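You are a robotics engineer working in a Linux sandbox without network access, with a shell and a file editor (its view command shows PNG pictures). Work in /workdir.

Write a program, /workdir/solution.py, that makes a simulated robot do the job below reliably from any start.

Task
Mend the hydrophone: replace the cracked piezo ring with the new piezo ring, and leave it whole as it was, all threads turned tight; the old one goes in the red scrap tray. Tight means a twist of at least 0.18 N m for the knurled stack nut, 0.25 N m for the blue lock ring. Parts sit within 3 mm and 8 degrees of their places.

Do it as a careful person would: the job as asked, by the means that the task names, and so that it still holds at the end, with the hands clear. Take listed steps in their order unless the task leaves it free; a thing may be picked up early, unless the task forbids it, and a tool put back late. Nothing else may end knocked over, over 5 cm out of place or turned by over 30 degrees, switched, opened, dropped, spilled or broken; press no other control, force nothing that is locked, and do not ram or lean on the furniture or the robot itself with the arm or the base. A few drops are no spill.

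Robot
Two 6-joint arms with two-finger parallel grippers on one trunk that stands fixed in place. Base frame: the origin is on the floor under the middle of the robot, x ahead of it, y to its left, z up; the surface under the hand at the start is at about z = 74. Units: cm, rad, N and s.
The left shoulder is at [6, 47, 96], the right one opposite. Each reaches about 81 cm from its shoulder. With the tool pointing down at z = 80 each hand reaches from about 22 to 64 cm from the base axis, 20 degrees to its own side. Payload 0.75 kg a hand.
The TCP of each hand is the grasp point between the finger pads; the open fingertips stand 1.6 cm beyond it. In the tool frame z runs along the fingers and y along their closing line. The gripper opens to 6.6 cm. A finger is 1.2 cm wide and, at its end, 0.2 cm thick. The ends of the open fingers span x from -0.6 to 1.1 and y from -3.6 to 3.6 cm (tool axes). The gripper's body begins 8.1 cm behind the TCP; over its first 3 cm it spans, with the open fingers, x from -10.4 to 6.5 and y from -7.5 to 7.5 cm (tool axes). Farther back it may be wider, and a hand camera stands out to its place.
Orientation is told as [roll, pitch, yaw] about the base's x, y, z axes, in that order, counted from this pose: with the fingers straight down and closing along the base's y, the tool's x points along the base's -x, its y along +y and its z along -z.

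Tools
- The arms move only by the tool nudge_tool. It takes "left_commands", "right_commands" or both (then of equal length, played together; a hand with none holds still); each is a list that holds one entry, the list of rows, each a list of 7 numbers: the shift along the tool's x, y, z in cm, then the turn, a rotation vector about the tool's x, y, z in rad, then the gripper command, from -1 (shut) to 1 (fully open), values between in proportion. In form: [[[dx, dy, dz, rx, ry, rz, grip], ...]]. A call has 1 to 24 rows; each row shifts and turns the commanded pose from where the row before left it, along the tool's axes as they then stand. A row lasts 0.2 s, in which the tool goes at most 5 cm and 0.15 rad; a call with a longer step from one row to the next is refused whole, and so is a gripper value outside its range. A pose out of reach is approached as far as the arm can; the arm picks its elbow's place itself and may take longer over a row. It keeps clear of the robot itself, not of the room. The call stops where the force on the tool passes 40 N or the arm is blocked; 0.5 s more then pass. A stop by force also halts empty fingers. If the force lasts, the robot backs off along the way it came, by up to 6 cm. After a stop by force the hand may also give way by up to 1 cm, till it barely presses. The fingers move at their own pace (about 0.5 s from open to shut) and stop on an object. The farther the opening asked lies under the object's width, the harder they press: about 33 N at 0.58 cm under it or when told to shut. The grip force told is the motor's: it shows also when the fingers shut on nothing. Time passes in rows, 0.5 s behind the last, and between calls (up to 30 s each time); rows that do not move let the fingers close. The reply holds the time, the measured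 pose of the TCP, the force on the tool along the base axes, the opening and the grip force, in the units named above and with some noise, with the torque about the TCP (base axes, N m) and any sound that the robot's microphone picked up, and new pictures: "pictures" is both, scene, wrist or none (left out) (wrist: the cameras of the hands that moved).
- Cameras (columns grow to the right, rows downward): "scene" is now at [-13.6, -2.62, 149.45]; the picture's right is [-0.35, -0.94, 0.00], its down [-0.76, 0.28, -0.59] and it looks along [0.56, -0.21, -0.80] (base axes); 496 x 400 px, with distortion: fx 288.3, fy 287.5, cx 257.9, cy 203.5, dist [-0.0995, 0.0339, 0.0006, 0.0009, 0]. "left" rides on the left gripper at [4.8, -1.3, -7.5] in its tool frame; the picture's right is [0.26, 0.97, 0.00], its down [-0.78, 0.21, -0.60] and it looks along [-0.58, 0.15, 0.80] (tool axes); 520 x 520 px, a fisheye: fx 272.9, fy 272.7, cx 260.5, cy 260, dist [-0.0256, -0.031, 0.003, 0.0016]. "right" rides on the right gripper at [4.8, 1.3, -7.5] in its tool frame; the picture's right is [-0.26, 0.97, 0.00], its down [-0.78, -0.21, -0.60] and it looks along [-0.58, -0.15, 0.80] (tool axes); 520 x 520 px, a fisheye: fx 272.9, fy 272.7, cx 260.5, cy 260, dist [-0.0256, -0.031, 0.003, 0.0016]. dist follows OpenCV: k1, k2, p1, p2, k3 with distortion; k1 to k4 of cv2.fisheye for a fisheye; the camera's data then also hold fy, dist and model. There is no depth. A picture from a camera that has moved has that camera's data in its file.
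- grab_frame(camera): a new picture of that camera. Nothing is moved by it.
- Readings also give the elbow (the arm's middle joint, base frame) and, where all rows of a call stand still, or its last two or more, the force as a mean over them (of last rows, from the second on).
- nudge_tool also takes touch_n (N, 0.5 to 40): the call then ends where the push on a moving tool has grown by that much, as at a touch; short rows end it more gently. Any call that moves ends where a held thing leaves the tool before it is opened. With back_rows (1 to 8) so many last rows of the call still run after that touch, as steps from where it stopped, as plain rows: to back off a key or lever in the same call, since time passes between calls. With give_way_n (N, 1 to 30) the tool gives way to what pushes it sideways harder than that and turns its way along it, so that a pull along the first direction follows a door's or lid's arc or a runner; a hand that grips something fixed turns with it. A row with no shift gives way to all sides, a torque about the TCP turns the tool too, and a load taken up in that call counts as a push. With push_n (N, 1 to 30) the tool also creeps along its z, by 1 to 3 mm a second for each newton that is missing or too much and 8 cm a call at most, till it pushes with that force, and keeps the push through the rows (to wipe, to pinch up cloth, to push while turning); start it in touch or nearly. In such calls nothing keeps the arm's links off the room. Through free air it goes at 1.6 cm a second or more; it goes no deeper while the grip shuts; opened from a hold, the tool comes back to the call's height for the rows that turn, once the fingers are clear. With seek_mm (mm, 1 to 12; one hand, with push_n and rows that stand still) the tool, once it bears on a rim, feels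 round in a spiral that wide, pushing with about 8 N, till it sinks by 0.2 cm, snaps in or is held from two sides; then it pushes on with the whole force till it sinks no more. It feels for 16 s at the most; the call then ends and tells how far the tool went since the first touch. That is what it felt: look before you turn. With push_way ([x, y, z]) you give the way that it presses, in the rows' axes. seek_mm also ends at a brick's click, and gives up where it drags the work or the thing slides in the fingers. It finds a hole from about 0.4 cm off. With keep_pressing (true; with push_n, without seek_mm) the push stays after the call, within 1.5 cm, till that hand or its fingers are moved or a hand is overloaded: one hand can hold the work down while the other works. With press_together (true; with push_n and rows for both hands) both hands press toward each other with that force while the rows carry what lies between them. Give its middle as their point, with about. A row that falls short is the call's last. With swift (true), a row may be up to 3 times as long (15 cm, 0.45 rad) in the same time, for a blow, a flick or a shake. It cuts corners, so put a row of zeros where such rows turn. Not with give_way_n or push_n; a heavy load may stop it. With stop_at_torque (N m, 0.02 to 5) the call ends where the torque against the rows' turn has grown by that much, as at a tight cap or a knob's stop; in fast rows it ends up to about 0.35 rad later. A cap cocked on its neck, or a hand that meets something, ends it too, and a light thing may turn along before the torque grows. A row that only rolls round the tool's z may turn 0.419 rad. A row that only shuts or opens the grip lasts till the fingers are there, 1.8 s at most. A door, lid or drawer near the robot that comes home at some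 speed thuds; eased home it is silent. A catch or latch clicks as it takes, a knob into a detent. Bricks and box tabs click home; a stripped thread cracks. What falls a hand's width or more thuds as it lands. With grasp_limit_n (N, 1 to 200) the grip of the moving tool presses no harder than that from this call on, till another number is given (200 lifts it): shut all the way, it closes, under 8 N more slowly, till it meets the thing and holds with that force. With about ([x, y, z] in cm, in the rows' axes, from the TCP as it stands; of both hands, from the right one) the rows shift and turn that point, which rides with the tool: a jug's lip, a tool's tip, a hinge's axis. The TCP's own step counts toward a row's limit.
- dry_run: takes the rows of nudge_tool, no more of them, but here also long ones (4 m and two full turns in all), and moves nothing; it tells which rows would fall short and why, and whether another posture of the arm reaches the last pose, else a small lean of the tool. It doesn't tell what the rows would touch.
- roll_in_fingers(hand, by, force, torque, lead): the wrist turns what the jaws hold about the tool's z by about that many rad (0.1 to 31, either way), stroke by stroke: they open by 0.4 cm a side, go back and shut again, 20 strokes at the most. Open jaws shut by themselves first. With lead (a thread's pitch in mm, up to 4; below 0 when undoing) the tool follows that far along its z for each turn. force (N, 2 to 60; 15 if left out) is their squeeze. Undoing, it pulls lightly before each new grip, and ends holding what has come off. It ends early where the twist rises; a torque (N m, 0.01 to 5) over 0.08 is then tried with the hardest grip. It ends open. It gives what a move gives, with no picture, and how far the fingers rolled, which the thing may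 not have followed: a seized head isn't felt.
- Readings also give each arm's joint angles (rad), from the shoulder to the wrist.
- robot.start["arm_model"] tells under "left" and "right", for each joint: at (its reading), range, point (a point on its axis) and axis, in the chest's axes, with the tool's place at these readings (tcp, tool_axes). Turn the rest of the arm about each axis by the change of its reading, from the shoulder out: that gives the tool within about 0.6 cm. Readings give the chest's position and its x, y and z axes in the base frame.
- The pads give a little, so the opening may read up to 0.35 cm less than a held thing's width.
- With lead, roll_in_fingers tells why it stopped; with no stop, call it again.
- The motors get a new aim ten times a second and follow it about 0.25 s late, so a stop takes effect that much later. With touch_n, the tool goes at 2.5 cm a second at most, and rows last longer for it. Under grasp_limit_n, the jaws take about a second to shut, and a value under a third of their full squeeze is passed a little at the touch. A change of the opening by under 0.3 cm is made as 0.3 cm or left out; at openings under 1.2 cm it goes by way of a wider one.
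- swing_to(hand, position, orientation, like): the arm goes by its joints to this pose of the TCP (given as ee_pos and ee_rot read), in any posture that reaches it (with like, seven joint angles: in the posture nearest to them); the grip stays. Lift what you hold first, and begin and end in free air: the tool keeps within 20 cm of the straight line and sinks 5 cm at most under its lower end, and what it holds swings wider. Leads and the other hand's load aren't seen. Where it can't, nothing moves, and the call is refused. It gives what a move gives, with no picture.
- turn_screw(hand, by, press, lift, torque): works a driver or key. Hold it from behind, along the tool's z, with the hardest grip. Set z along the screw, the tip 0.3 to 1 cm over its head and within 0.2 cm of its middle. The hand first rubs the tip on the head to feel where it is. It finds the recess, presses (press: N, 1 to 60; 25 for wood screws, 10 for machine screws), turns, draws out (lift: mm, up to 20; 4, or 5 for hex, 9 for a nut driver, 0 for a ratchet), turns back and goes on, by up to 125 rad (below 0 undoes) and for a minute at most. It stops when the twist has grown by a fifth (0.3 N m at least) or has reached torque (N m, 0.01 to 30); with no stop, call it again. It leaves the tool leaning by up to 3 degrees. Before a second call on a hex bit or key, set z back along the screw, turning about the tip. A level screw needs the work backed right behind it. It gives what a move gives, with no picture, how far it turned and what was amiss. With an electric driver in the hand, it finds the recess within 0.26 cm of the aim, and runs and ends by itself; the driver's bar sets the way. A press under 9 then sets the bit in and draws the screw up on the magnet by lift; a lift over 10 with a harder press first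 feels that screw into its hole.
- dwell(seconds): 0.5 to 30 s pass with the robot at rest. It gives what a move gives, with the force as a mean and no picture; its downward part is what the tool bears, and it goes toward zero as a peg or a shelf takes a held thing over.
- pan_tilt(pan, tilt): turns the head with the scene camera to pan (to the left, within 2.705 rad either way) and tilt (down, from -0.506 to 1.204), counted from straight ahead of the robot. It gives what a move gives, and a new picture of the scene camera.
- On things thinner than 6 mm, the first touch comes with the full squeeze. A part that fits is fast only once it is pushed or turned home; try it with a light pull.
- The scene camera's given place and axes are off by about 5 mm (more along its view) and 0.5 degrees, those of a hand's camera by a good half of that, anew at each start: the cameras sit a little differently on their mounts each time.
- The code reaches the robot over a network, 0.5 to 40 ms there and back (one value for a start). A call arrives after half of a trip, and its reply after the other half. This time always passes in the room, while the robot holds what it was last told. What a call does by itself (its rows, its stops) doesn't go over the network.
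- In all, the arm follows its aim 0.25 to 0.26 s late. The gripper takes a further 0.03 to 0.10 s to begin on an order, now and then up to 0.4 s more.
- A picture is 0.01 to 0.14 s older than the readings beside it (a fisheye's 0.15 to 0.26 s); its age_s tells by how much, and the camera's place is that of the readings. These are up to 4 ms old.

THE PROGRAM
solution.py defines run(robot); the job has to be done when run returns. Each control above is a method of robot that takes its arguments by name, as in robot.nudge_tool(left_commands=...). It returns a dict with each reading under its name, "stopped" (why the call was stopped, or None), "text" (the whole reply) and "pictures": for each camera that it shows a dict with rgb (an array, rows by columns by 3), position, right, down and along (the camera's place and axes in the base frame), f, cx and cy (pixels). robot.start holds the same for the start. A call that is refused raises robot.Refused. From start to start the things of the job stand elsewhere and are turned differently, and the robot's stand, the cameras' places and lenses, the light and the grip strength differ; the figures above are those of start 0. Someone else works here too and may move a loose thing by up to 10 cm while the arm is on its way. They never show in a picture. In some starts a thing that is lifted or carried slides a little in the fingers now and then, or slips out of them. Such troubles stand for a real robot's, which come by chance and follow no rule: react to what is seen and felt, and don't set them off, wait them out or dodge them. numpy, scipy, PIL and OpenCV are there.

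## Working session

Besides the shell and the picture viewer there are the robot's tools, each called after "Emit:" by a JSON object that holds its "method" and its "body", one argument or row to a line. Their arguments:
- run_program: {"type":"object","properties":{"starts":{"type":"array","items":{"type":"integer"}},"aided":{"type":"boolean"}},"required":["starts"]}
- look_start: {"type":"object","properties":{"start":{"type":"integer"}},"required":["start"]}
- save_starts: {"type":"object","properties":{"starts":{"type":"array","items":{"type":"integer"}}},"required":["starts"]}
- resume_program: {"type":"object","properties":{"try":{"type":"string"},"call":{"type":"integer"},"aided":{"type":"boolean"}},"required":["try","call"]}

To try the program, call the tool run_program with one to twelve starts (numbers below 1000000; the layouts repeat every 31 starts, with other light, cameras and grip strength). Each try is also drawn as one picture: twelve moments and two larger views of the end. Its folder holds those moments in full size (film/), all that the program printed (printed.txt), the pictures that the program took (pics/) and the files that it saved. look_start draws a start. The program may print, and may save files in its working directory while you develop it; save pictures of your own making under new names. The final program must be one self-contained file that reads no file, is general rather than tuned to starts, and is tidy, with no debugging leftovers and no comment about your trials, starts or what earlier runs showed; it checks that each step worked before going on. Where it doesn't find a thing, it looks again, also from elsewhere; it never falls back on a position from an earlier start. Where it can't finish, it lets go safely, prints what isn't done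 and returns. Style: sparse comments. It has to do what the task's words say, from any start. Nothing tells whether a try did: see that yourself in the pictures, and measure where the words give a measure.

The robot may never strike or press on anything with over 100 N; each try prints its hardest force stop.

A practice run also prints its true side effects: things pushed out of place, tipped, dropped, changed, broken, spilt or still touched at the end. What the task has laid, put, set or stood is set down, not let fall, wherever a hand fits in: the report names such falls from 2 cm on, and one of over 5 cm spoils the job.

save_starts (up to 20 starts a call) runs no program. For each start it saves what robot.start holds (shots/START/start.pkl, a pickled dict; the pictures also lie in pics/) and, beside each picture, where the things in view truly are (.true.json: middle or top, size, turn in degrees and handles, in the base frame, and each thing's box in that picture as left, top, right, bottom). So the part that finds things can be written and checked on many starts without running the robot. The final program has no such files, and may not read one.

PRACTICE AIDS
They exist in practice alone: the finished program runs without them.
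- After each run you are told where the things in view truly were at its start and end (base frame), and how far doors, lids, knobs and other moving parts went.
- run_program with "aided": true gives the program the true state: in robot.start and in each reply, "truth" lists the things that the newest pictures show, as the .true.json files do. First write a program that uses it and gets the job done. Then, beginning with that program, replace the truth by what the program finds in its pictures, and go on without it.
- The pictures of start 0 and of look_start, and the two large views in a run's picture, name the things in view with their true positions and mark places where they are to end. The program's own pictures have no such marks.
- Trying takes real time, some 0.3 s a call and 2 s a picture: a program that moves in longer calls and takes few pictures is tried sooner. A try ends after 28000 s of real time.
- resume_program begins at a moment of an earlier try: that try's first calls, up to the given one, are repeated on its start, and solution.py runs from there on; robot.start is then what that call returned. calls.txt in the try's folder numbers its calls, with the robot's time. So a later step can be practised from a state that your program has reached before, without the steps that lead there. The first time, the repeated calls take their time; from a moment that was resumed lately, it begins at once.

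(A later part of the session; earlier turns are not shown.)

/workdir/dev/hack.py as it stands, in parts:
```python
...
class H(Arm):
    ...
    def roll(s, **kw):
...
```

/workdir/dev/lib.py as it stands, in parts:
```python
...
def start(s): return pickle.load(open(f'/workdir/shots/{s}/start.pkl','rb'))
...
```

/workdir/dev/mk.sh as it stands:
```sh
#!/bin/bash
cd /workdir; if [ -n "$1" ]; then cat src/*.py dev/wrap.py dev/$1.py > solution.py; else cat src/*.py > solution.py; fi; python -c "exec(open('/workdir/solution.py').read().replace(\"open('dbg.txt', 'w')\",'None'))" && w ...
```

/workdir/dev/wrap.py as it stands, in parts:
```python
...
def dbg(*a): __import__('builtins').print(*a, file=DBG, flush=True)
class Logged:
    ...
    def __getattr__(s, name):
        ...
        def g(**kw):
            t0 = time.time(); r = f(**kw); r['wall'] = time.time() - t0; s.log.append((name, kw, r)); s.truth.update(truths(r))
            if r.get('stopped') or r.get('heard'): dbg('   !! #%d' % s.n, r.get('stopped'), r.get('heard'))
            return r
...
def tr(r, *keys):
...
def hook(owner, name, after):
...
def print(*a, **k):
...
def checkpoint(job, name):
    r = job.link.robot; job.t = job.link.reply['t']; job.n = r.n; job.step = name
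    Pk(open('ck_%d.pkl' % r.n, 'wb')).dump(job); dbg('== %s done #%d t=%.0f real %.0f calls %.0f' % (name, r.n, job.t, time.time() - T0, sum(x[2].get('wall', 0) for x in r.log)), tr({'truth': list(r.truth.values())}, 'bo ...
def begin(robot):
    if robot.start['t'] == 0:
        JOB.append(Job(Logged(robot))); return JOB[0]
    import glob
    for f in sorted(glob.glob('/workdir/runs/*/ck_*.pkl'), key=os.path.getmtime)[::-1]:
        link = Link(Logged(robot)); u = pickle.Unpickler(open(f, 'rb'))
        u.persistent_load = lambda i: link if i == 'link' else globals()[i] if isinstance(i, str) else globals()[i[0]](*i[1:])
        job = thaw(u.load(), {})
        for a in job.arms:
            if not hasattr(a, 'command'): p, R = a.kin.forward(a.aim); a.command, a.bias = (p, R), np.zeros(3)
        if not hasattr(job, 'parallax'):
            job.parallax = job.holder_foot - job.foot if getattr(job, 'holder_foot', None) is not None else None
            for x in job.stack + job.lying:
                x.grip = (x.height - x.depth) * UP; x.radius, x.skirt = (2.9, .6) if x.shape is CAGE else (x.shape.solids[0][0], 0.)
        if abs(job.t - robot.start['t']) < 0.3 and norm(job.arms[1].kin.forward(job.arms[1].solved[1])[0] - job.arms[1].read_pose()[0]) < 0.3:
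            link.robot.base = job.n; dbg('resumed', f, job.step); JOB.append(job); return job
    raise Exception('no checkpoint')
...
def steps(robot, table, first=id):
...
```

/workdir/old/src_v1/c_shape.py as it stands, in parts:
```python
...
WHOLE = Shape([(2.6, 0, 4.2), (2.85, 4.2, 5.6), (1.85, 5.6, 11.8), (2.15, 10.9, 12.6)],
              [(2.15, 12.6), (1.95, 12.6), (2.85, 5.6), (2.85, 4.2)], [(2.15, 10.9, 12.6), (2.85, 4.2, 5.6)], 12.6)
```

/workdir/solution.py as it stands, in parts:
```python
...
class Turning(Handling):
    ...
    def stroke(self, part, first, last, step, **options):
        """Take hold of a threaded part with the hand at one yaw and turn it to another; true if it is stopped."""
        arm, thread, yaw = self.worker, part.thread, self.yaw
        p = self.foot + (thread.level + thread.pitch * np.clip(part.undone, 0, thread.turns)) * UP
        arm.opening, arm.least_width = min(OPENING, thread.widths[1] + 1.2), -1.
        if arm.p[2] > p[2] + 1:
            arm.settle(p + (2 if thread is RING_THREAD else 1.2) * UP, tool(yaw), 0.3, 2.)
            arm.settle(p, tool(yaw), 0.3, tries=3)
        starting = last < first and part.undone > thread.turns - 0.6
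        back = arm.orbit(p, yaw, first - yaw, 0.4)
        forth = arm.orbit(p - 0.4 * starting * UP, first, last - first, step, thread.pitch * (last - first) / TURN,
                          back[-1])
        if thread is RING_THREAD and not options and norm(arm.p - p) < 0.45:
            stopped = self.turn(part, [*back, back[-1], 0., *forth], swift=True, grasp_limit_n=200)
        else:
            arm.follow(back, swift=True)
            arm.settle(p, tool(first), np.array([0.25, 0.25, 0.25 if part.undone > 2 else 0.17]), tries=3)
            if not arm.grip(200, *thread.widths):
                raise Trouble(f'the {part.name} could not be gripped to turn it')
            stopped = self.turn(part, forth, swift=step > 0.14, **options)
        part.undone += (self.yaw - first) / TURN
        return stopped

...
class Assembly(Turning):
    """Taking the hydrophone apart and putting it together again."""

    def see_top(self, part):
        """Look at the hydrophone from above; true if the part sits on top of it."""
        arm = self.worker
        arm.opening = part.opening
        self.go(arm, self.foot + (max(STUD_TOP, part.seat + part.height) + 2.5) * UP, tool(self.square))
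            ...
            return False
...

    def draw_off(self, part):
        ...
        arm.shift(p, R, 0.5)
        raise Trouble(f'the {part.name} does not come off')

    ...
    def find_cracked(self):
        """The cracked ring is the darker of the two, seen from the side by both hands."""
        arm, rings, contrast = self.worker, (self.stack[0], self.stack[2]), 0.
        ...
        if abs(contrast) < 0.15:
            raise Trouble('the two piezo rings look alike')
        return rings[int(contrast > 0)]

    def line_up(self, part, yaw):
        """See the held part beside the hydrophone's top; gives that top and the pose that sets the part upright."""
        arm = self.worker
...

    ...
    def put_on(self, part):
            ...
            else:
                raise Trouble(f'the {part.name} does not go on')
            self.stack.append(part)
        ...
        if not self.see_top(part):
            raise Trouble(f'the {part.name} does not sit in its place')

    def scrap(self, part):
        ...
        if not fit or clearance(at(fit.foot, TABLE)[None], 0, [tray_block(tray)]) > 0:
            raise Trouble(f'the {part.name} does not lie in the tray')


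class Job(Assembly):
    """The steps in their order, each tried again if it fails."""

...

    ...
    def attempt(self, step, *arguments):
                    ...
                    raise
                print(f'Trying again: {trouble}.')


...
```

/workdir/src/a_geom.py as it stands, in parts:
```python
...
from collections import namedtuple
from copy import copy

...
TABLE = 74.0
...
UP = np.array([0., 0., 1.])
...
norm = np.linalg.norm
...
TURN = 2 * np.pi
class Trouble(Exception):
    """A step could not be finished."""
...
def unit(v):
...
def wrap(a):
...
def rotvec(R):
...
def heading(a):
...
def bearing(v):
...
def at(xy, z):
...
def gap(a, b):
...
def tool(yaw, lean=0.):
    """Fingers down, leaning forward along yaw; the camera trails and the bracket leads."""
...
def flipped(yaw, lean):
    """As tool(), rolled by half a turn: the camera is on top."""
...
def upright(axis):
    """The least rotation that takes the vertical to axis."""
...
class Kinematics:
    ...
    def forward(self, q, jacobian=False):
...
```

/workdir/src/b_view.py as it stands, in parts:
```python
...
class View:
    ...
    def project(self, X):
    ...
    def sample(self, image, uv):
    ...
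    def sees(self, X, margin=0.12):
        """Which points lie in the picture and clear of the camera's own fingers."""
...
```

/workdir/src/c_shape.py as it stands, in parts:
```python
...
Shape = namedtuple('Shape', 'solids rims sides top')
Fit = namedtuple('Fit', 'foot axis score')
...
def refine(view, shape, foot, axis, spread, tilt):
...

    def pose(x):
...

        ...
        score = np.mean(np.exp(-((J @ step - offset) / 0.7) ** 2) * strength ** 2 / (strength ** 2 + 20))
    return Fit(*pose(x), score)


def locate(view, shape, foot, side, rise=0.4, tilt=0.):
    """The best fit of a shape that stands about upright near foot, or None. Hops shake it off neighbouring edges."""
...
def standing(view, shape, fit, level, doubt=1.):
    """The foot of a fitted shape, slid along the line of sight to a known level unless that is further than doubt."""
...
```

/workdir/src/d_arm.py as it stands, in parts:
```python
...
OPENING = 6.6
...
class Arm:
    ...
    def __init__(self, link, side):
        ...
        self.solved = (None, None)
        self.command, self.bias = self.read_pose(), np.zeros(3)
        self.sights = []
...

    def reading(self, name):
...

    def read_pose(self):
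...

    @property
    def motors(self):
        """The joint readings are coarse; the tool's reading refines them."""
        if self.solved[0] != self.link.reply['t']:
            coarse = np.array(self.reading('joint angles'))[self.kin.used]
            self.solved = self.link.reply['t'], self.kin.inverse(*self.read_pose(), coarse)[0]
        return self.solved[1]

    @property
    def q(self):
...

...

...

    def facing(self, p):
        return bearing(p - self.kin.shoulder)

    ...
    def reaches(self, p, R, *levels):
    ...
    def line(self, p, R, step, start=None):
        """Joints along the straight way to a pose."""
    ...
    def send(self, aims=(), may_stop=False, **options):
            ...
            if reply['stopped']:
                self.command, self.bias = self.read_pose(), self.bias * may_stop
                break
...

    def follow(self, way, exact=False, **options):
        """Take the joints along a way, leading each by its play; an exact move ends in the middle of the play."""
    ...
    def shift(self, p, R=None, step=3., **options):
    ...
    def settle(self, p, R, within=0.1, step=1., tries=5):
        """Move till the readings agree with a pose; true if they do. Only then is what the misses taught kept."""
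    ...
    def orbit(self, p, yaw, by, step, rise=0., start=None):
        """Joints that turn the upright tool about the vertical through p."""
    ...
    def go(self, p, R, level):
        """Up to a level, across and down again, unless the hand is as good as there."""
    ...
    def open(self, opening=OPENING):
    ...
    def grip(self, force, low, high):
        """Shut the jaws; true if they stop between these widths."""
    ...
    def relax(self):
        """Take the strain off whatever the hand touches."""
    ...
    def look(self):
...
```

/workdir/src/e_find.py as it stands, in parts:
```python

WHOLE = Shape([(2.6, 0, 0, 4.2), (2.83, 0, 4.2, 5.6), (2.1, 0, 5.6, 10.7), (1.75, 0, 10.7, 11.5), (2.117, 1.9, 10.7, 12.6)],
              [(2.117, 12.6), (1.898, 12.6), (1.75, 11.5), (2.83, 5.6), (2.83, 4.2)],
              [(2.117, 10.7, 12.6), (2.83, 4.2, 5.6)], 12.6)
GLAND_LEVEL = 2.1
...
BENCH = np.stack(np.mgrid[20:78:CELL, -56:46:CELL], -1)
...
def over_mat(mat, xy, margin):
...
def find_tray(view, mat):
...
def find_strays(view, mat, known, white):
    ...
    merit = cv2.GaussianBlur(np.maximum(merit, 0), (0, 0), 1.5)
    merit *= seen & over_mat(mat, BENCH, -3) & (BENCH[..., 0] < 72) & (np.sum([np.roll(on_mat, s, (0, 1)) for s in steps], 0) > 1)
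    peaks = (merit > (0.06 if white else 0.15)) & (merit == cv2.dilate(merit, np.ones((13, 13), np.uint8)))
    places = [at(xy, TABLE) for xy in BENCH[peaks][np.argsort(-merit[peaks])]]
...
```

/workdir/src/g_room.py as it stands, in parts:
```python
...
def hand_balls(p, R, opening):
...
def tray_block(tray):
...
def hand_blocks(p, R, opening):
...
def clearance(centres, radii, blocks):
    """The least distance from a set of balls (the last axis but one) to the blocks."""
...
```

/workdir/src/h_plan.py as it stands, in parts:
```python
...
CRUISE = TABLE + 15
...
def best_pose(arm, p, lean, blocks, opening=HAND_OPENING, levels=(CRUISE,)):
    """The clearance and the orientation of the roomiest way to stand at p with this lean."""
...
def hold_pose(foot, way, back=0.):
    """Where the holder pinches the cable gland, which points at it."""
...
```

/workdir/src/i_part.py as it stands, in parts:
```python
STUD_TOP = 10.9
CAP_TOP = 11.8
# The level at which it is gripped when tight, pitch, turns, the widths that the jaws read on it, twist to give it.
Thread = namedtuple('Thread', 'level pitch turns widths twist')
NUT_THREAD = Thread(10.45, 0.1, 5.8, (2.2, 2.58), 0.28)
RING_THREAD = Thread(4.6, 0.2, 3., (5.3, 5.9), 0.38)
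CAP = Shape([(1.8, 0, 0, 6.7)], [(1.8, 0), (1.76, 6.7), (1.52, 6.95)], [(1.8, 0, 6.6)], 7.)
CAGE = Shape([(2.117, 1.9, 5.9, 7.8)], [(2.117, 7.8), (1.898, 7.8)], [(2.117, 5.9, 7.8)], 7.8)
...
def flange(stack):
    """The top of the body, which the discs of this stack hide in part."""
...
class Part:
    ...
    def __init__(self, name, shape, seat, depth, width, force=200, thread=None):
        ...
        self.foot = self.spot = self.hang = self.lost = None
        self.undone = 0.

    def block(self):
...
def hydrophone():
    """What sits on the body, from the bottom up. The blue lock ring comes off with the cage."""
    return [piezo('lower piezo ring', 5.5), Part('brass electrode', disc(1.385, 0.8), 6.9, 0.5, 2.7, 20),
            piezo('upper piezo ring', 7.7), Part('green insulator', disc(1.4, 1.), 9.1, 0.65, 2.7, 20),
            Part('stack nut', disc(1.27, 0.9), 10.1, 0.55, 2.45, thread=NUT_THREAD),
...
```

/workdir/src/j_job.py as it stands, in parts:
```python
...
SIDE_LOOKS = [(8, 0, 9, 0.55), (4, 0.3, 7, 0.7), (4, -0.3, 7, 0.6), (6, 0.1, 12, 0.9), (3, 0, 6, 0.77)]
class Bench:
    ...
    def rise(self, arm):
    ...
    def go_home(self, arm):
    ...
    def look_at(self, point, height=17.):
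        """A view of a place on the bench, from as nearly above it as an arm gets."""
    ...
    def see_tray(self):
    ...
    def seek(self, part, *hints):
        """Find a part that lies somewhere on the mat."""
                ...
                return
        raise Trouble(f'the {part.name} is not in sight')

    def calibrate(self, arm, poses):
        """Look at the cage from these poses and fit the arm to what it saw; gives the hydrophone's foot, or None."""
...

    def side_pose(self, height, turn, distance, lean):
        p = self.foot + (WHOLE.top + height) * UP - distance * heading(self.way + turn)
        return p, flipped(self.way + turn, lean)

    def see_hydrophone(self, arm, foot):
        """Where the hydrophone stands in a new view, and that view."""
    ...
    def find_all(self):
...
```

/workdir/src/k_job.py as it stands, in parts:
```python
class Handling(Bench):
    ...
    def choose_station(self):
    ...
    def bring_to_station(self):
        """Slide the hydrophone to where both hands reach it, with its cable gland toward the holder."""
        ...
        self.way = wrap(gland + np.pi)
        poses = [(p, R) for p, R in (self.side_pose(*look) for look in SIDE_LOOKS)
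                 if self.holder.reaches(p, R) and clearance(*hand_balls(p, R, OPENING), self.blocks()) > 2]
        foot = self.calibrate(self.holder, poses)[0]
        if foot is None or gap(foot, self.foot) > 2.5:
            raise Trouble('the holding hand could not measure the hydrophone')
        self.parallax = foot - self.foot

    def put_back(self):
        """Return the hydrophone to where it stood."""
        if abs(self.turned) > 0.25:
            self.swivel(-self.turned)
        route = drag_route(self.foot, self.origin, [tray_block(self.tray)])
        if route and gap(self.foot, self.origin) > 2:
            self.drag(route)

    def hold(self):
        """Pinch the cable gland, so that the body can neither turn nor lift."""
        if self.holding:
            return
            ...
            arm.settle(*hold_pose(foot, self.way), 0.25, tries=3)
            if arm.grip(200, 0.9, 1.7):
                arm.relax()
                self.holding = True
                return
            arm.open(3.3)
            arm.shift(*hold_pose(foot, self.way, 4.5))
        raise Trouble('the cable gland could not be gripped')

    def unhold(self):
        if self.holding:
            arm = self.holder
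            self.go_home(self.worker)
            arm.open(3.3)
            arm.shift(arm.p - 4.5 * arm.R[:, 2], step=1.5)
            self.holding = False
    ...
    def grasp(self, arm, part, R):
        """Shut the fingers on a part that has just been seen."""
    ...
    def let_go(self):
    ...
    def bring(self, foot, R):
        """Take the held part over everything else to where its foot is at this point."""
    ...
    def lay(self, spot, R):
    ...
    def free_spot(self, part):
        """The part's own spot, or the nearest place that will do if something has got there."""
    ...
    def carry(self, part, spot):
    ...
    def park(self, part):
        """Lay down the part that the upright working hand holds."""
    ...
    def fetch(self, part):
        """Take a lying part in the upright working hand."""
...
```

```bash
cd /workdir; python - <<'E'
def sub(f,a,b):
    s=open(f).read(); assert a in s,(f,a); open(f,'w').write(s.replace(a,b))
sub('src/c_shape.py','''    return Fit(*pose(x), score)
''','''    in_sight = len(points) / sum(14 + 18 * r for r, _ in shape.rims)
    return Fit(*pose(x), score * min(1, in_sight / 0.3))
''')
sub('src/d_arm.py','self.command, self.bias = self.read_pose(), self.bias * may_stop','self.command, self.bias = self.read_pose(), np.zeros(3)')
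sub('src/d_arm.py','''    def facing(self, p):''','''    @property
    def push(self):
        return self.reading('wrist_force')[2]

    @property
    def twist(self):
        return self.reading('ft_torque')[2]

    def facing(self, p):''')
sub('src/i_part.py','''# The level at which it is gripped when tight, pitch, turns, the widths that the jaws read on it, twist to give it.''','''# The level at which it is gripped when tight, pitch, turns, the widths that the jaws read on it, least twist in N m.''')
sub('src/i_part.py','Thread(10.45, 0.1, 5.8, (2.2, 2.58), 0.28)','Thread(10.45, 0.1, 6., (2.2, 2.58), 0.18)')
sub('src/i_part.py','(5.3, 5.9), 0.38)','(5.3, 5.9), 0.25)')
sub('src/i_part.py','Shape([(1.8, 0, 0, 6.7)], [(1.8, 0), (1.76, 6.7), (1.52, 6.95)], [(1.8, 0, 6.6)], 7.)','Shape([(1.84, 0, 0, 6.52)], [(1.84, 0), (1.84, 6.52), (1.51, 7.)], [(1.84, 0, 6.52)], 7.)')
sub('src/i_part.py','''        self.undone = 0.
''','''        self.undone, self.askew = 0., False
''')
sub('src/i_part.py','0.5, 2.7, 20)','0.5, 2.7)')
sub('src/i_part.py','0.65, 2.7, 20)','0.65, 2.7)')
sub('src/k_job.py','''        self.parallax = foot - self.foot

''','''        self.parallax = foot - self.foot

    def stage(self, part):
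        """Bring a part over if the working hand could not get it while the other one holds the hydrophone."""
        holder = hand_blocks(*hold_pose(self.foot, self.way), 3.3)
        blocks = self.blocks(part.foot[0] + 3, part) + holder
        if best_pose(self.worker, part.foot + part.grip, 0., blocks, part.opening)[0] < 1.2:
            self.carry(part, self.free_spot(part))
            self.holder.opening = OPENING
            self.go(self.holder, *self.side_pose(*SIDE_LOOKS[-1]))
            self.parallax = at(self.see_hydrophone(self.holder, self.foot + self.parallax)[0], TABLE) - self.foot

''')
sub('src/k_job.py','''            if arm.grip(200, 0.9, 1.7):
                arm.relax()
                self.holding = True
                return
            arm.open(3.3)
            arm.shift(*hold_pose(foot, self.way, 4.5))
        raise Trouble('the cable gland could not be gripped')

    def unhold(self):
        if self.holding:
            arm = self.holder
            self.go_home(self.worker)
            arm.open(3.3)
''','''            self.holding = self.pinch()
            if self.holding:
                return
            arm.open(3.3)
            arm.shift(*hold_pose(foot, self.way, 4.5))
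        raise Trouble('the cable gland could not be gripped')

    def pinch(self):
        held = self.holder.grip(200, 0.9, 1.7)
        self.holder.relax()
        return held

    def unhold(self):
        if self.holding:
            arm = self.holder
            self.go_home(self.worker)
            arm.relax()
            arm.open(3.3)
''')
E
cat > src/l_job.py <<'E'


class Turning(Handling):
    """Working the threads of the nut and the lock ring."""

    def __init__(self, robot):
        super().__init__(robot)
        self.idle_twists = [0.15]

    @property
    def square(self):
        """The yaw at which the working hand is clear of the holding one at any height."""
        ahead = self.worker.facing(self.foot)
        return ahead + wrap(self.way + np.pi - ahead)

    @property
    def yaw(self):
        ahead = self.worker.facing(self.foot)
        return ahead + wrap(bearing(-self.worker.R[:, 0]) - ahead)

    def window(self, thread):
        middle, half = (self.square, 0.55) if thread is RING_THREAD else (self.worker.facing(self.foot), 2.5)
        return middle - half, middle + half

    def turn(self, part, way, **options):
        """Follow a way whose last stretch turns the part; true if it is stopped."""
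        reply = self.worker.follow(way, may_stop='stop_at_torque' in options, **options)
        if not part.thread.widths[0] < self.worker.width < part.thread.widths[1]:
            raise Trouble(f'the {part.name} slipped while it was turned')
        return bool(reply['stopped'])

    def stroke(self, part, first, last, step, **options):
        """Take hold of a threaded part with the hand at one yaw and turn it to another; true if it is stopped."""
        arm, thread, yaw = self.worker, part.thread, self.yaw
        p = self.foot + (thread.level + thread.pitch * np.clip(part.undone, 0, thread.turns)) * UP
        arm.opening, arm.least_width = min(OPENING, thread.widths[1] + 1.2), -1.
        if arm.p[2] > p[2] + 1:
            arm.settle(p + (2 if thread is RING_THREAD else 1.2) * UP, tool(yaw), 0.3, 2.)
            arm.settle(p, tool(yaw), 0.3, tries=3)
        starting = last < first and part.undone > thread.turns - 0.6
        back = arm.orbit(p, yaw, first - yaw, 0.42)
        forth = arm.orbit(p - 0.4 * starting * UP, first, last - first, step, thread.pitch * (last - first) / TURN,
                          back[-1])
        if thread is RING_THREAD and not options and norm(arm.p - p) < 0.45:
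            stopped = self.turn(part, [*back, back[-1], 0., *forth], swift=True, grasp_limit_n=200)
        else:
            arm.follow(back, swift=True)
            arm.settle(p, tool(first), np.array([0.25, 0.25, 0.25 if part.undone > 2 else 0.17]), tries=3)
            if not arm.grip(200, *thread.widths):
                raise Trouble(f'the {part.name} could not be gripped to turn it')
            stopped = self.turn(part, forth, swift=step > 0.14, **options)
        part.undone += (self.yaw - first) / TURN
        return stopped

    def unscrew(self, part, turns):
        first, last = self.window(part.thread)
        count = int(np.ceil(turns * TURN / (last - first)))
        for _ in range(count):
            self.stroke(part, last - turns * TURN / count, last, 0.13 if part.undone < 0.1 else 0.38)

    def twist(self, part):
        """Turn the gripped part on by little steps; true if it takes its twist on top of the wrist's friction."""
        arm, twists = self.worker, []
        p, yaw = arm.p, self.yaw
        for by in 0.03 * np.arange(1, 15):
            self.turn(part, arm.line(p, tool(yaw - by), 1.))
            twists = [*twists[-1:], arm.twist - np.median(self.idle_twists)]
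            if len(twists) > 1 and min(twists) > part.thread.twist + 0.1 or by > 0.15 and max(twists) < 0.07:
                break
        part.undone += (self.yaw - yaw) / TURN
        return np.mean(twists) > part.thread.twist + 0.03

    def tighten(self, part):
        """Run the thread down till it is tight. One that is tight far too soon, or never, is askew."""
        last, first = self.window(part.thread)
        stops = 0
        while part.undone > -1.5 and stops < 4:
            near = part.undone < (first - last) / TURN + 0.2
            if not self.stroke(part, first, last, 0.13 if near else 0.33, stop_at_torque=0.1):
                self.idle_twists.append(self.worker.twist)
            elif not self.twist(part):
                stops += 1
            elif part.undone > 1.3:
                break
            else:
                part.undone = 0.
                self.worker.open(min(OPENING, part.thread.widths[1] + 1.2))
                return
        part.undone, part.askew = 0., True
        raise Trouble(f'the {part.name} does not get tight where it should')
E
cat > src/m_job.py <<'E'


AIM = np.array([0.12, 0.12, 0.3])


class Assembly(Turning):
    """Taking the hydrophone apart and putting it together again."""

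    def see_top(self, part):
        """Look at the hydrophone from above; true if the part sits on top of it."""
        arm, level = self.worker, TABLE + part.seat
        arm.opening = max(arm.opening, part.opening)
        for height, turn in ((2.5, 0), (4, 0.5), (3, -0.5)):
            p = self.foot + (max(STUD_TOP, part.seat + part.height) + height) * UP
            self.go(arm, p, tool(self.square + turn))
            view = arm.look()
            fit = locate(view, part.shape, at(self.foot, level), 1.5 if turn else 1., 0.8 if part.thread else 0.4)
            if fit and -0.45 < fit.foot[2] - level < (1.1 if part.undone or part.askew else 0.5):
                part.foot = standing(view, part.shape, fit, level, 0.45)
                self.foot = at(part.foot, TABLE)
                return True
        return False

    def comes_up(self, pull):
        """Pull on what is gripped, by aiming that far above it; true if it gives."""
        arm, p = self.worker, self.worker.p
        reply = arm.shift(p + pull * UP, step=0.4)
        if arm.p[2] - p[2] > 0.45 * pull or reply.get('heard') == 'pop':
            return True
        arm.relax()
        return False

    def lift_clear(self, part):
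        arm, top = self.worker, TABLE + (CAP_TOP if part.shape is CAGE else STUD_TOP)
        level = max(top + 1 + part.skirt + part.hang[2], arm.p[2] + 0.5)
        arm.shift(at(self.foot, level) - arm.R @ part.hang * [1, 1, 0], step=0.8)

    def take_off(self, part):
        if part not in self.stack:
            return
        self.hold()
        arm = self.worker
        if not self.see_top(part):
            raise Trouble(f'the {part.name} is not in sight')
        if part.thread:
            self.unscrew(part, max(0.7, part.thread.turns + 0.35 - part.undone))
        if part.thread is NUT_THREAD:
            part.hang, self.held = part.grip, (arm, part)
        else:
            if part.thread:
                arm.open()
                arm.shift(self.foot + (WHOLE.top - 1) * UP, tool(self.square))
            if not self.grasp(arm, part, tool(self.square)):
                raise Trouble(f'the {part.name} could not be gripped')
        if not any(map(self.comes_up, (2., 2.7, 3.3) if part.shape is CAP else (1.3,))):
            raise Trouble(f'the {part.name} does not come off')
        self.stack.remove(part)
        part.askew = False
        self.lift_clear(part)
        self.park(part)

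    def find_cracked(self):
        """The cracked ring is the darker of the two, seen from the side by both hands."""
        arm, rings, contrast = self.worker, (self.stack[0], self.stack[2]), 0.
        self.hold()
        if not self.see_top(self.stack[-1]):
            raise Trouble('the stack is not in sight')
        self.go(arm, self.foot + (STUD_TOP + 2.5) * UP - 3.5 * heading(self.square), tool(self.square))
        for view, foot in ((arm.look(), self.foot), (self.holder.look(), self.foot + self.parallax)):
            side = foot + 1.42 * np.array([heading(bearing(view.p - foot) + a) for a in np.linspace(-0.8, 0.8, 17)])
            X = np.array([side + (ring.seat + 0.6) * UP for ring in rings])
            seen = view.sees(X).all(0)
            if seen.sum() > 5:
                lower, upper = np.median(view.sample(view.image, view.project(X[:, seen])).mean(-1), 1)
                contrast += np.log((lower + 5) / (upper + 5))
        if abs(contrast) < 0.15:
            raise Trouble('the two piezo rings look alike')
        return rings[int(contrast > 0)]

    def line_up(self, part, yaw):
        """See the held part beside the hydrophone's top; gives that top and the pose that sets the part upright."""
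        arm = self.worker
        shape, seat = (self.stack[-1].shape, self.stack[-1].seat) if part.height > 2 else (flange(self.stack), 0.)
        level = max(STUD_TOP, seat + shape.top)
        self.bring(self.foot + (level + 1.8 + part.skirt) * UP + (part.radius + 1.8) * heading(yaw), tool(yaw))
        view, axis = arm.look(), UP
        foot = arm.p + arm.R @ part.hang
        held = locate(view, part.shape, foot, 0.6, 0.4, 0.12)
        base = locate(view, shape, self.foot + seat * UP, 0.8, 0.3)
        if held:
            lean = held.axis - UP
            axis = unit(UP + lean * max(0, 1 - 0.1 / (part.height * norm(lean) + 1e-6)))
            foot = standing(view, part.shape, held, foot[2], 0.25) + part.height * (UP - axis)
            part.hang = (foot - arm.p) @ arm.R
        if base:
            self.foot = at(standing(view, shape, base, TABLE + seat), TABLE)
        return self.foot + level * UP, upright(axis).T @ arm.R

    def wiggle(self, p, R, radius):
        """Bear down toward p while spiralling outward, so that a hole that was just missed is found."""
        arm = self.worker
        way = arm.line(p, R, 0.3)
        for r in radius * np.sqrt(np.linspace(0, 1, int(300 * radius ** 2))[1:]):
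            way += arm.line(p + r * heading(r * TURN / 0.11), R, 1., way[-1])
        arm.follow(way)

    def lower(self, part, top, R):
        """Let the held part down from the hydrophone's top; gives how far above its seat it ends."""
        arm, stride = self.worker, 0.7
        seated = at(top, TABLE + part.seat) - R @ part.hang
        above = top[2] + part.skirt - TABLE - part.seat
        arm.settle(seated + (above + 0.5) * UP, R, AIM, tries=3)
        while above > 0.3:
            aim = max(above - stride, -0.5)
            arm.shift(seated + aim * UP, R, 0.4)
            above, stride = arm.p[2] - seated[2], 1.3
            if above > max(aim + 0.45, 0.3):
                self.wiggle(seated + (above - 0.7) * UP, R, 0.27)
                if arm.p[2] - seated[2] > above - 0.25:
                    break
                seated, above = at(arm.p, seated[2]), arm.p[2] - seated[2]
        return arm.p[2] - seated[2]

    def press_home(self):
        """Push what is gripped down firmly; true if it then stands a light pull."""
        arm = self.worker
        for force in (27, 33):
            p, R = arm.p, arm.R
            for depth in np.arange(1.6, 5, 0.6):
                if arm.shift(p - depth * UP, R, 0.5, may_stop=True)['stopped'] or arm.push > force:
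                    break
            arm.shift(arm.p, R, 1.)
            if not self.comes_up(0.5):
                return True
        return False

    def start_nut(self, part, top, R):
        """Find the stud with the nut and give it its first stroke; true if it then stands a pull."""
        arm = self.worker
        last, first = self.window(part.thread)
        p = top - R @ part.hang
        arm.settle(p + 0.5 * UP, R, 0.75 * AIM)
        self.wiggle(p - 0.75 * UP, R, 0.2)
        self.turn(part, arm.orbit(arm.p - 0.35 * UP, first, last - first, 0.25, -0.08), swift=True,
                  stop_at_torque=0.15)
        part.undone += (self.yaw - first) / TURN
        return not self.comes_up(1.1)

    def set_on(self, part):
        """Fetch a part and seat it, or start it on its thread."""
        self.fetch(part)
        for _ in range(4):
            top, R = self.line_up(part, self.window(NUT_THREAD)[1] if part.thread is NUT_THREAD else self.square)
            part.undone = part.thread.turns if part.thread else 0.
            if part.thread is NUT_THREAD:
                seated = self.start_nut(part, top, R)
            elif part.shape is CAP:
                seated = self.lower(part, top, R) < 1 and self.press_home()
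            else:
                seated = self.lower(part, top, R) < 0.45
            if seated:
                self.stack.append(part)
                self.let_go()
                return
            self.lift_clear(part)
        raise Trouble(f'the {part.name} does not go on')

    def put_on(self, part):
        if part.askew:
            self.take_off(part)
        if part not in self.stack:
            self.set_on(part)
        elif not self.see_top(part):
            self.lose(part, self.foot)
            raise Trouble(f'the {part.name} has fallen off')
        if part.thread:
            self.hold()
            self.tighten(part)
        if not self.see_top(part):
            raise Trouble(f'the {part.name} does not sit in its place')

    def lose(self, part, place):
        if part in self.stack:
            self.stack.remove(part)
        part.foot, part.lost, part.askew = None, place, False
        self.lying.append(part)

    def scrap(self, part):
        self.see_tray()
        self.carry(part, self.tray.middle + 0.4 * UP)
        view = self.look_at(part.foot)
        tray, fit = find_tray(view, self.mat) or self.tray, locate(view, part.shape, part.foot, 2., 0.8)
        if not fit or clearance(at(fit.foot, TABLE)[None], 0, [tray_block(tray)]) > 0:
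            raise Trouble(f'the {part.name} does not lie in the tray')
E
cat > src/n_main.py <<'E'


class Job(Assembly):
    """The steps in their order, each tried again if it fails."""

    def __init__(self, robot):
        super().__init__(robot)
        self.parts, self.cracked = self.stack[:], None
        self.undone = ['the new piezo ring is not fitted', 'the hydrophone is not closed and tight',
                       'the cracked ring is not in the scrap tray']

    def set_up(self):
        self.unhold()
        self.lying = []
        self.find_all()
        self.choose_station()
        self.bring_to_station()
        self.stage(self.new)
        self.hold()

    def free_hands(self):
        """Lay down what is carried and lift the hands clear; gives a part that has slipped out, and where."""
        arm, part = self.held or (None, None)
        place = arm and arm.p
        if part and part not in self.stack and arm.width > part.width - 0.6:
            if gap(arm.p, self.foot) < 1.5 and not self.comes_up(1.3):
                self.stack.append(part)
                part.askew = not part.thread
            else:
                arm.shift(arm.p + max(0.5, CRUISE - arm.p[2] - part.hang @ arm.R[2]) * UP, step=1.)
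                self.park(part) if arm is self.worker else self.lay(part.foot, arm.R)
            part = None
        self.held = None
        for arm in self.arms:
            if not (self.holding and arm is self.holder):
                arm.relax()
                arm.open(min(OPENING, max(arm.opening, arm.width + 1.7)))
                self.rise(arm)
        return part, place

    def recover(self):
        """Empty the hands, let the hydrophone stand up straight, and find what has been dropped."""
        part, place = self.free_hands()
        if self.holding:
            self.holder.open(3.3)
            if not self.pinch():
                self.unhold()
        if part and gap(place, self.foot) < 2 and part.seat:
            part.askew = True
            if not self.see_top(part):
                self.lose(part, place)
            elif part not in self.stack:
                self.stack.append(part)
        elif part:
            self.lose(part, place)
        for part in self.lying:
            if part.foot is None:
                self.seek(part, part.lost)

    def attempt(self, step, *arguments):
        for tries_left in range(4, -1, -1):
            try:
                if tries_left < 4:
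                    self.recover()
                return step(*arguments)
            except Trouble as trouble:
                if not tries_left:
                    raise
                print(f'Trying again: {trouble}.')

    def open_up(self):
        for part in self.parts[:-3:-1]:
            self.attempt(self.take_off, part)
        self.cracked = self.attempt(self.find_cracked)
        self.new.seat = self.cracked.seat
        for part in self.stack[self.stack.index(self.cracked):][::-1]:
            self.attempt(self.take_off, part)

    def close_up(self):
        self.attempt(self.put_on, self.new)
        self.undone.pop(0)
        for part in self.parts[self.parts.index(self.cracked) + 1:]:
            self.attempt(self.put_on, part)
        self.undone.pop(0)

    def clear_away(self):
        self.attempt(self.unhold)
        self.attempt(self.scrap, self.cracked)
        self.undone.pop(0)
        self.attempt(self.put_back)

    def withdraw(self):
        for step in (self.free_hands, self.unhold, *(partial(self.go_home, arm) for arm in self.arms)):
            try:
                step()
            except Trouble as trouble:
                print(f'While letting go: {trouble}.')


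def run(robot):
    job = Job(robot)
    try:
        job.attempt(job.set_up)
        job.open_up()
        job.close_up()
        job.clear_away()
    except Trouble as trouble:
        print(f'Stopped: {trouble}.')
    job.withdraw()
    print('Not done: ' + '; '.join(job.undone) + '.' if job.undone else 'The hydrophone is mended.')
E
sed -i 's/^from copy import copy/from copy import copy\nfrom functools import partial/' src/a_geom.py; dev/mk.sh; awk 'length>120{print FILENAME": "FNR}' src/*.py
```

```text
1767 solution.py
src/e_find.py: 3
src/e_find.py: 74
```

```bash
cd /workdir; python - <<'E'
def sub(f,a,b):
    s=open(f).read(); assert a in s,(f,a); open(f,'w').write(s.replace(a,b))
sub('src/j_job.py','''    def side_pose(self, height, turn, distance, lean):
        p = self.foot + (WHOLE.top + height) * UP - distance * heading(self.way + turn)
        return p, flipped(self.way + turn, lean)
''','''    def side_poses(self):
        poses = [(self.foot + (WHOLE.top + height) * UP - distance * heading(self.way + turn),
                  flipped(self.way + turn, lean)) for height, turn, distance, lean in SIDE_LOOKS]
        return [(p, R) for p, R in poses
                if self.holder.reaches(p, R) and clearance(*hand_balls(p, R, OPENING), self.blocks()) > 2]
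''')
sub('src/k_job.py','''        poses = [(p, R) for p, R in (self.side_pose(*look) for look in SIDE_LOOKS)
                 if self.holder.reaches(p, R) and clearance(*hand_balls(p, R, OPENING), self.blocks()) > 2]
        foot = self.calibrate(self.holder, poses)[0]
''','''        foot = self.calibrate(self.holder, self.side_poses())[0]
''')
sub('src/k_job.py','*self.side_pose(*SIDE_LOOKS[-1]))','*self.side_poses()[-1])')
sub('src/e_find.py','''WHOLE = Shape([(2.6, 0, 0, 4.2), (2.83, 0, 4.2, 5.6), (2.1, 0, 5.6, 10.7), (1.75, 0, 10.7, 11.5), (2.117, 1.9, 10.7, 12.6)],
''','''WHOLE = Shape([(2.6, 0, 0, 4.2), (2.83, 0, 4.2, 5.6), (2.1, 0, 5.6, 10.7), (1.75, 0, 10.7, 11.5),
               (2.117, 1.9, 10.7, 12.6)],
''')
sub('src/e_find.py','''    merit *= seen & over_mat(mat, BENCH, -3) & (BENCH[..., 0] < 72) & (np.sum([np.roll(on_mat, s, (0, 1)) for s in steps], 0) > 1)
''','''    beside_mat = np.sum([np.roll(on_mat, s, (0, 1)) for s in steps], 0) > 1
    merit *= seen & beside_mat & over_mat(mat, BENCH, -3) & (BENCH[..., 0] < 72)
''')
sub('dev/wrap.py','''        if not hasattr(job, 'parallax'):
            job.parallax = job.holder_foot - job.foot if getattr(job, 'holder_foot', None) is not None else None
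            for x in job.stack + job.lying:
                x.grip = (x.height - x.depth) * UP; x.radius, x.skirt = (2.9, .6) if x.shape is CAGE else (x.shape.solids[0][0], 0.)
''','')
sub('dev/wrap.py','''        for a in job.arms:
            if not hasattr(a, 'command'): p, R = a.kin.forward(a.aim); a.command, a.bias = (p, R), np.zeros(3)
''','')
sub('dev/wrap.py','''        if abs(job.t - robot.start['t']) < 0.3 and norm(job.arms[1].kin.forward(job.arms[1].solved[1])[0] - job.arms[1].read_pose()[0]) < 0.3:''','''        if abs(job.t - robot.start['t']) < 0.3 and all(norm(a.kin.forward(a.solved[1])[0] - a.read_pose()[0]) < 0.3 for a in job.arms):''')
sub('dev/wrap.py','''job.n = r.n; job.step = name''','''job.n = r.n; job.step = name; [a.motors for a in job.arms]''')
sub('dev/wrap.py',"dbg('   !! #%d' % s.n, r.get('stopped'), r.get('heard'))","dbg('   !! #%d' % s.n, str(r.get('stopped')).replace('; the commanded pose is now the measured one', ''), r.get('heard'))")
E
cat > dev/g4.py <<'E'
KEY = {'new piezo ring': 'piezo ring', 'lower piezo ring': 'piezo', 'upper piezo ring': 'piezo', 'brass electrode': 'electr', 'green insulator': 'insul', 'stack nut': 'stack nut', 'black cap': 'phone cap', 'yellow cage': 'cage'}
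def tru(j, *k): return tr(j.link.reply, *k)
def near(j, part, a):
    return tr({'truth': [t for t in j.link.reply.get('truth', []) if gap(t.get('centre', (0, 0)), a.p) < 3 and KEY[part.name] in t['name'] and abs(t['centre'][2] - a.p[2] + part.grip[2] - part.height / 2) < 1 + part.skirt * 5]})
def body(j): return tru(j, 'hydrophone b')[5:]
hook(Assembly, 'line_up', lambda r, j, part, *a: dbg('   lined up', part.name, r[0], 'hang', part.hang, 'tilt', np.degrees(rotvec(r[1] @ j.worker.R.T)).round(1), near(j, part, j.worker)))
hook(Assembly, 'find_cracked', lambda r, j: dbg('   cracked', r.name, tru(j, 'cracked')))
def _shift(r, a, p, *k, **o):
    j = JOB[0]; h = j.held; dbg('     shift #%d' % a.link.robot.n, 'to', p, 'off', a.p - p, 'F', a.reading('wrist_force'), h and near(j, h[1], a), body(j)[-7:])
hook(Arm, 'shift', _shift)
hook(Assembly, 'wiggle', lambda r, j, p, *k: dbg('     WIGGLE #%d' % j.link.robot.n, 'off', j.worker.p - p, 'F', j.worker.reading('wrist_force'), near(j, j.held[1], j.worker), body(j)[-7:]))
hook(Assembly, 'comes_up', lambda r, j, pull: dbg('     comes_up', pull, r))
hook(Assembly, 'lower', lambda r, j, part, *k: dbg('   lowered', part.name, 'to %.2f' % r))
hook(Arm, 'settle', lambda r, a, p, *k, **o: dbg('     settle #%d' % a.link.robot.n, r, a.p - p, 'bias', a.bias))
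hook(Turning, 'turn', lambda r, j, part, way, **o: dbg('     turn #%d' % j.link.robot.n, 'u %.2f' % part.undone, 'yaw %.2f' % j.yaw, r, j.worker.p, 'Tz', j.worker.twist, 'Fz', j.worker.push, j.worker.width, tru(j, 'stack nut' if part.thread is NUT_THREAD else 'lock'), body(j)))
hook(Turning, 'twist', lambda r, j, part: dbg('   TWIST', part.name, r, 'u %.2f' % part.undone, 'idle %.2f' % np.median(j.idle_twists)))
def _lay(r, j, spot, R): dbg('   laid', j.lying[-1].name, j.lying[-1].foot)
hook(Handling, 'lay', _lay)
def name(j):
    j.cracked = j.attempt(j.find_cracked); j.new.seat = j.cracked.seat
def off(i): return lambda j: (j.cracked is None or i >= j.parts.index(j.cracked)) and j.attempt(j.take_off, j.parts[i])
def on(i): return lambda j: i >= j.parts.index(j.cracked) and j.attempt(j.put_on, j.new if j.parts[i] is j.cracked else j.parts[i])
TABLE_ = [('setup', lambda j: j.attempt(j.set_up)), ('off6', off(6)), ('off5', off(5)), ('name', name)]
TABLE_ += [('off%d' % i, off(i)) for i in range(4, -1, -1)] + [('on%d' % i, on(i)) for i in range(7)]
TABLE_ += [('unhold', lambda j: j.attempt(j.unhold)), ('scrap', lambda j: j.attempt(j.scrap, j.cracked)), ('back', lambda j: j.attempt(j.put_back)), ('home', Job.withdraw)]
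def run(robot):
    dbg(time.ctime()); steps(robot, TABLE_); dbg(time.ctime())
E
cat > dev/sum.sh <<'E'
#!/bin/bash
for d in /workdir/runs/$1*; do echo "#### $(basename $d)"; grep -h "^==\|PRINT\|!!\|WIGGLE\|TWIST\|cracked\|plan\|FAILED\|lowered\|Error\|UTC\| 2026$" $d/dbg.txt | grep -v "torque grew\|lined\|laid\|shift" | sed 's/ calls [0-9]*//; s/ body \[/ [/' | cut -c1-${2:-170}; done
E
chmod +x dev/sum.sh; dev/mk.sh g4; cat dev/lay.py; python dev/lay.py 2>/dev/null | head -40
```

```text
1890 solution.py
from lib import *
for s in range(20):
    T=json.load(open(glob.glob(f'/workdir/shots/{s}/pics/*scene.true.json')[0]))
    T=T if isinstance(T,list) else T.get('things',T)
    d={t['name']:t for t in T if 'centre' in t}
    o='%2d'%s
    for n in ('yellow guard cage','piezo ring','red scrap tray'):
        c=d.get(n,{'centre':[0,0]})['centre']; o+='  %s (%.0f,%.0f) L%.0f R%.0f'%(n.split()[-1],c[0],c[1],gap(c,(6,47)),gap(c,(6,-47)))
    print(o,'gland',(d['hydrophone body']['yaw']+90+180)%360-180)
S=start(1); print(S.keys()); print({k:v for k,v in S['pictures']['left'].items() if k!='rgb'})
r=load('021_start1')[12][2]; print(r.keys()); print(r['text'])
 0  cage (52,-16) L78 R56  ring (43,-1) L61 R59  tray (53,2) L65 R68 gland 2.0
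 1  cage (45,-7) L66 R56  ring (50,6) L60 R69  tray (40,3) L55 R60 gland 3.0
 2  cage (46,-5) L66 R58  ring (49,5) L60 R68  tray (36,8) L49 R62 gland 55.0
 3  cage (47,-18) L76 R50  ring (66,-20) L91 R66  tray (0,0) L47 R47 gland -24.0
 4  cage (37,9) L49 R64  ring (51,2) L63 R67  tray (42,-6) L64 R55 gland -12.0
 5  cage (45,-2) L63 R59  ring (46,21) L48 R79  tray (52,9) L60 R73 gland 58.0
 6  cage (37,16) L43 R70  ring (55,-2) L69 R67  tray (51,12) L57 R74 gland 62.0
 7  cage (38,10) L49 R65  ring (49,7) L59 R69  tray (54,-8) L73 R61 gland -38.0
 8  cage (50,-16) L76 R54  ring (50,0) L65 R65  tray (39,7) L52 R64 gland -66.0
 9  cage (45,-14) L72 R51  ring (54,-10) L75 R61  tray (43,13) L50 R71 gland 39.0
10  cage (46,-15) L74 R52  ring (36,12) L47 R66  tray (46,0) L62 R62 gland 46.0
11  cage (40,1) L57 R59  ring (32,14) L42 R66  tray (0,0) L47 R47 gland 11.0
12  cage (37,-8) L63 R50  ring (61,-6) L76 R68  tray (50,-1) L65 R64 gland 23.0
13  cage (45,-18) L76 R49  ring (40,6) L53 R63  tray (56,-5) L72 R65 gland 84.0
14  cage (38,-4) L60 R54  ring (56,-13) L78 R61  tray (54,2) L65 R69 gland 26.0
15  cage (42,11) L51 R69  ring (40,29) L38 R83  tray (57,11) L62 R77 gland -42.0
16  cage (52,-9) L72 R59  ring (39,10) L49 R66  tray (58,20) L59 R84 gland -37.0
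17  cage (44,-22) L79 R46  ring (34,2) L54 R56  tray (49,-6) L68 R59 gland -61.0
18  cage (49,-14) L75 R54  ring (48,-3) L65 R61  tray (58,1) L69 R71 gland -44.0
19  cage (53,-13) L76 R58  ring (45,-14) L73 R51  tray (56,4) L66 R71 gland -39.0
dict_keys(['stopped', 'text', 't', 'left_ee_pos', 'left_ee_rot', 'left_wrist_force', 'left_ft_torque', 'left_grip_width', 'left_gripper_force', 'left_joint angles', 'left_elbow', 'right_ee_pos', 'right_ee_rot', 'right_wrist_force', 'right_ft_torque', 'right_grip_width', 'right_gripper_force', 'right_joint angles', 'right_elbow', 'chest position', 'chest axes', 'head pan, tilt', 'pictures', 'arm_model'])
{'position': array([ 29.65,   7.26, 108.09]), 'right': array([-0.252,  0.968,  0.021]), 'down': array([0.784, 0.192, 0.59 ]), 'along': array([ 0.567,  0.165, -0.807]), 'f': 272.9, 'cx': 260.5, 'cy': 260.0, 'fy': 272.7, 'dist': array([-0.026, -0.031,  0.003,  0.002]), 'model': 'fisheye', 'age_s': 0.171}
dict_keys(['stopped', 'text', 't', 'left_ee_pos', 'left_ee_rot', 'left_wrist_force', 'left_ft_torque', 'left_grip_width', 'left_gripper_force', 'left_joint angles', 'left_elbow', 'right_ee_pos', 'right_ee_rot', 'right_wrist_force', 'right_ft_torque', 'right_grip_width', 'right_gripper_force', 'right_joint angles', 'right_elbow', "right joints allow a turn about the tool's z of", 'chest position', 'chest axes', 'head pan, tilt', 'truth', 'pictures'])
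t: 209.0
left_ee_pos: [40.09, -13.22, 76.34]
left_ee_rot: [-0.016, 0.8, 2.444]
left_wrist_force: [-2.3, 3.5, 2.8]
left_ft_torque: [0.0, 0.0, 0.03]
left_grip_width: 1.55
left_gripper_force: 33.4
left_joint angles: [1.15, 1.108, 0.0, 0.941, 2.353, -0.48, 1.058]
left_elbow: [18.0, 20.09, 104.09]
right_ee_pos: [44.26, -15.61, 87.35]
right_ee_rot: [0.0, -0.002, -0.171]
right_wrist_force: [0.0, 0.9, 2.5]
right_ft_torque: [-0.09, -0.01, 0.0]
right_grip_width: 4.0
right_gripper_force: 0.0
right_joint angles: [0.688, 0.579, 0.0, 1.351, 0.0, 1.213, 0.859]
right_elbow: [22.48, -33.4, 117.9]
```

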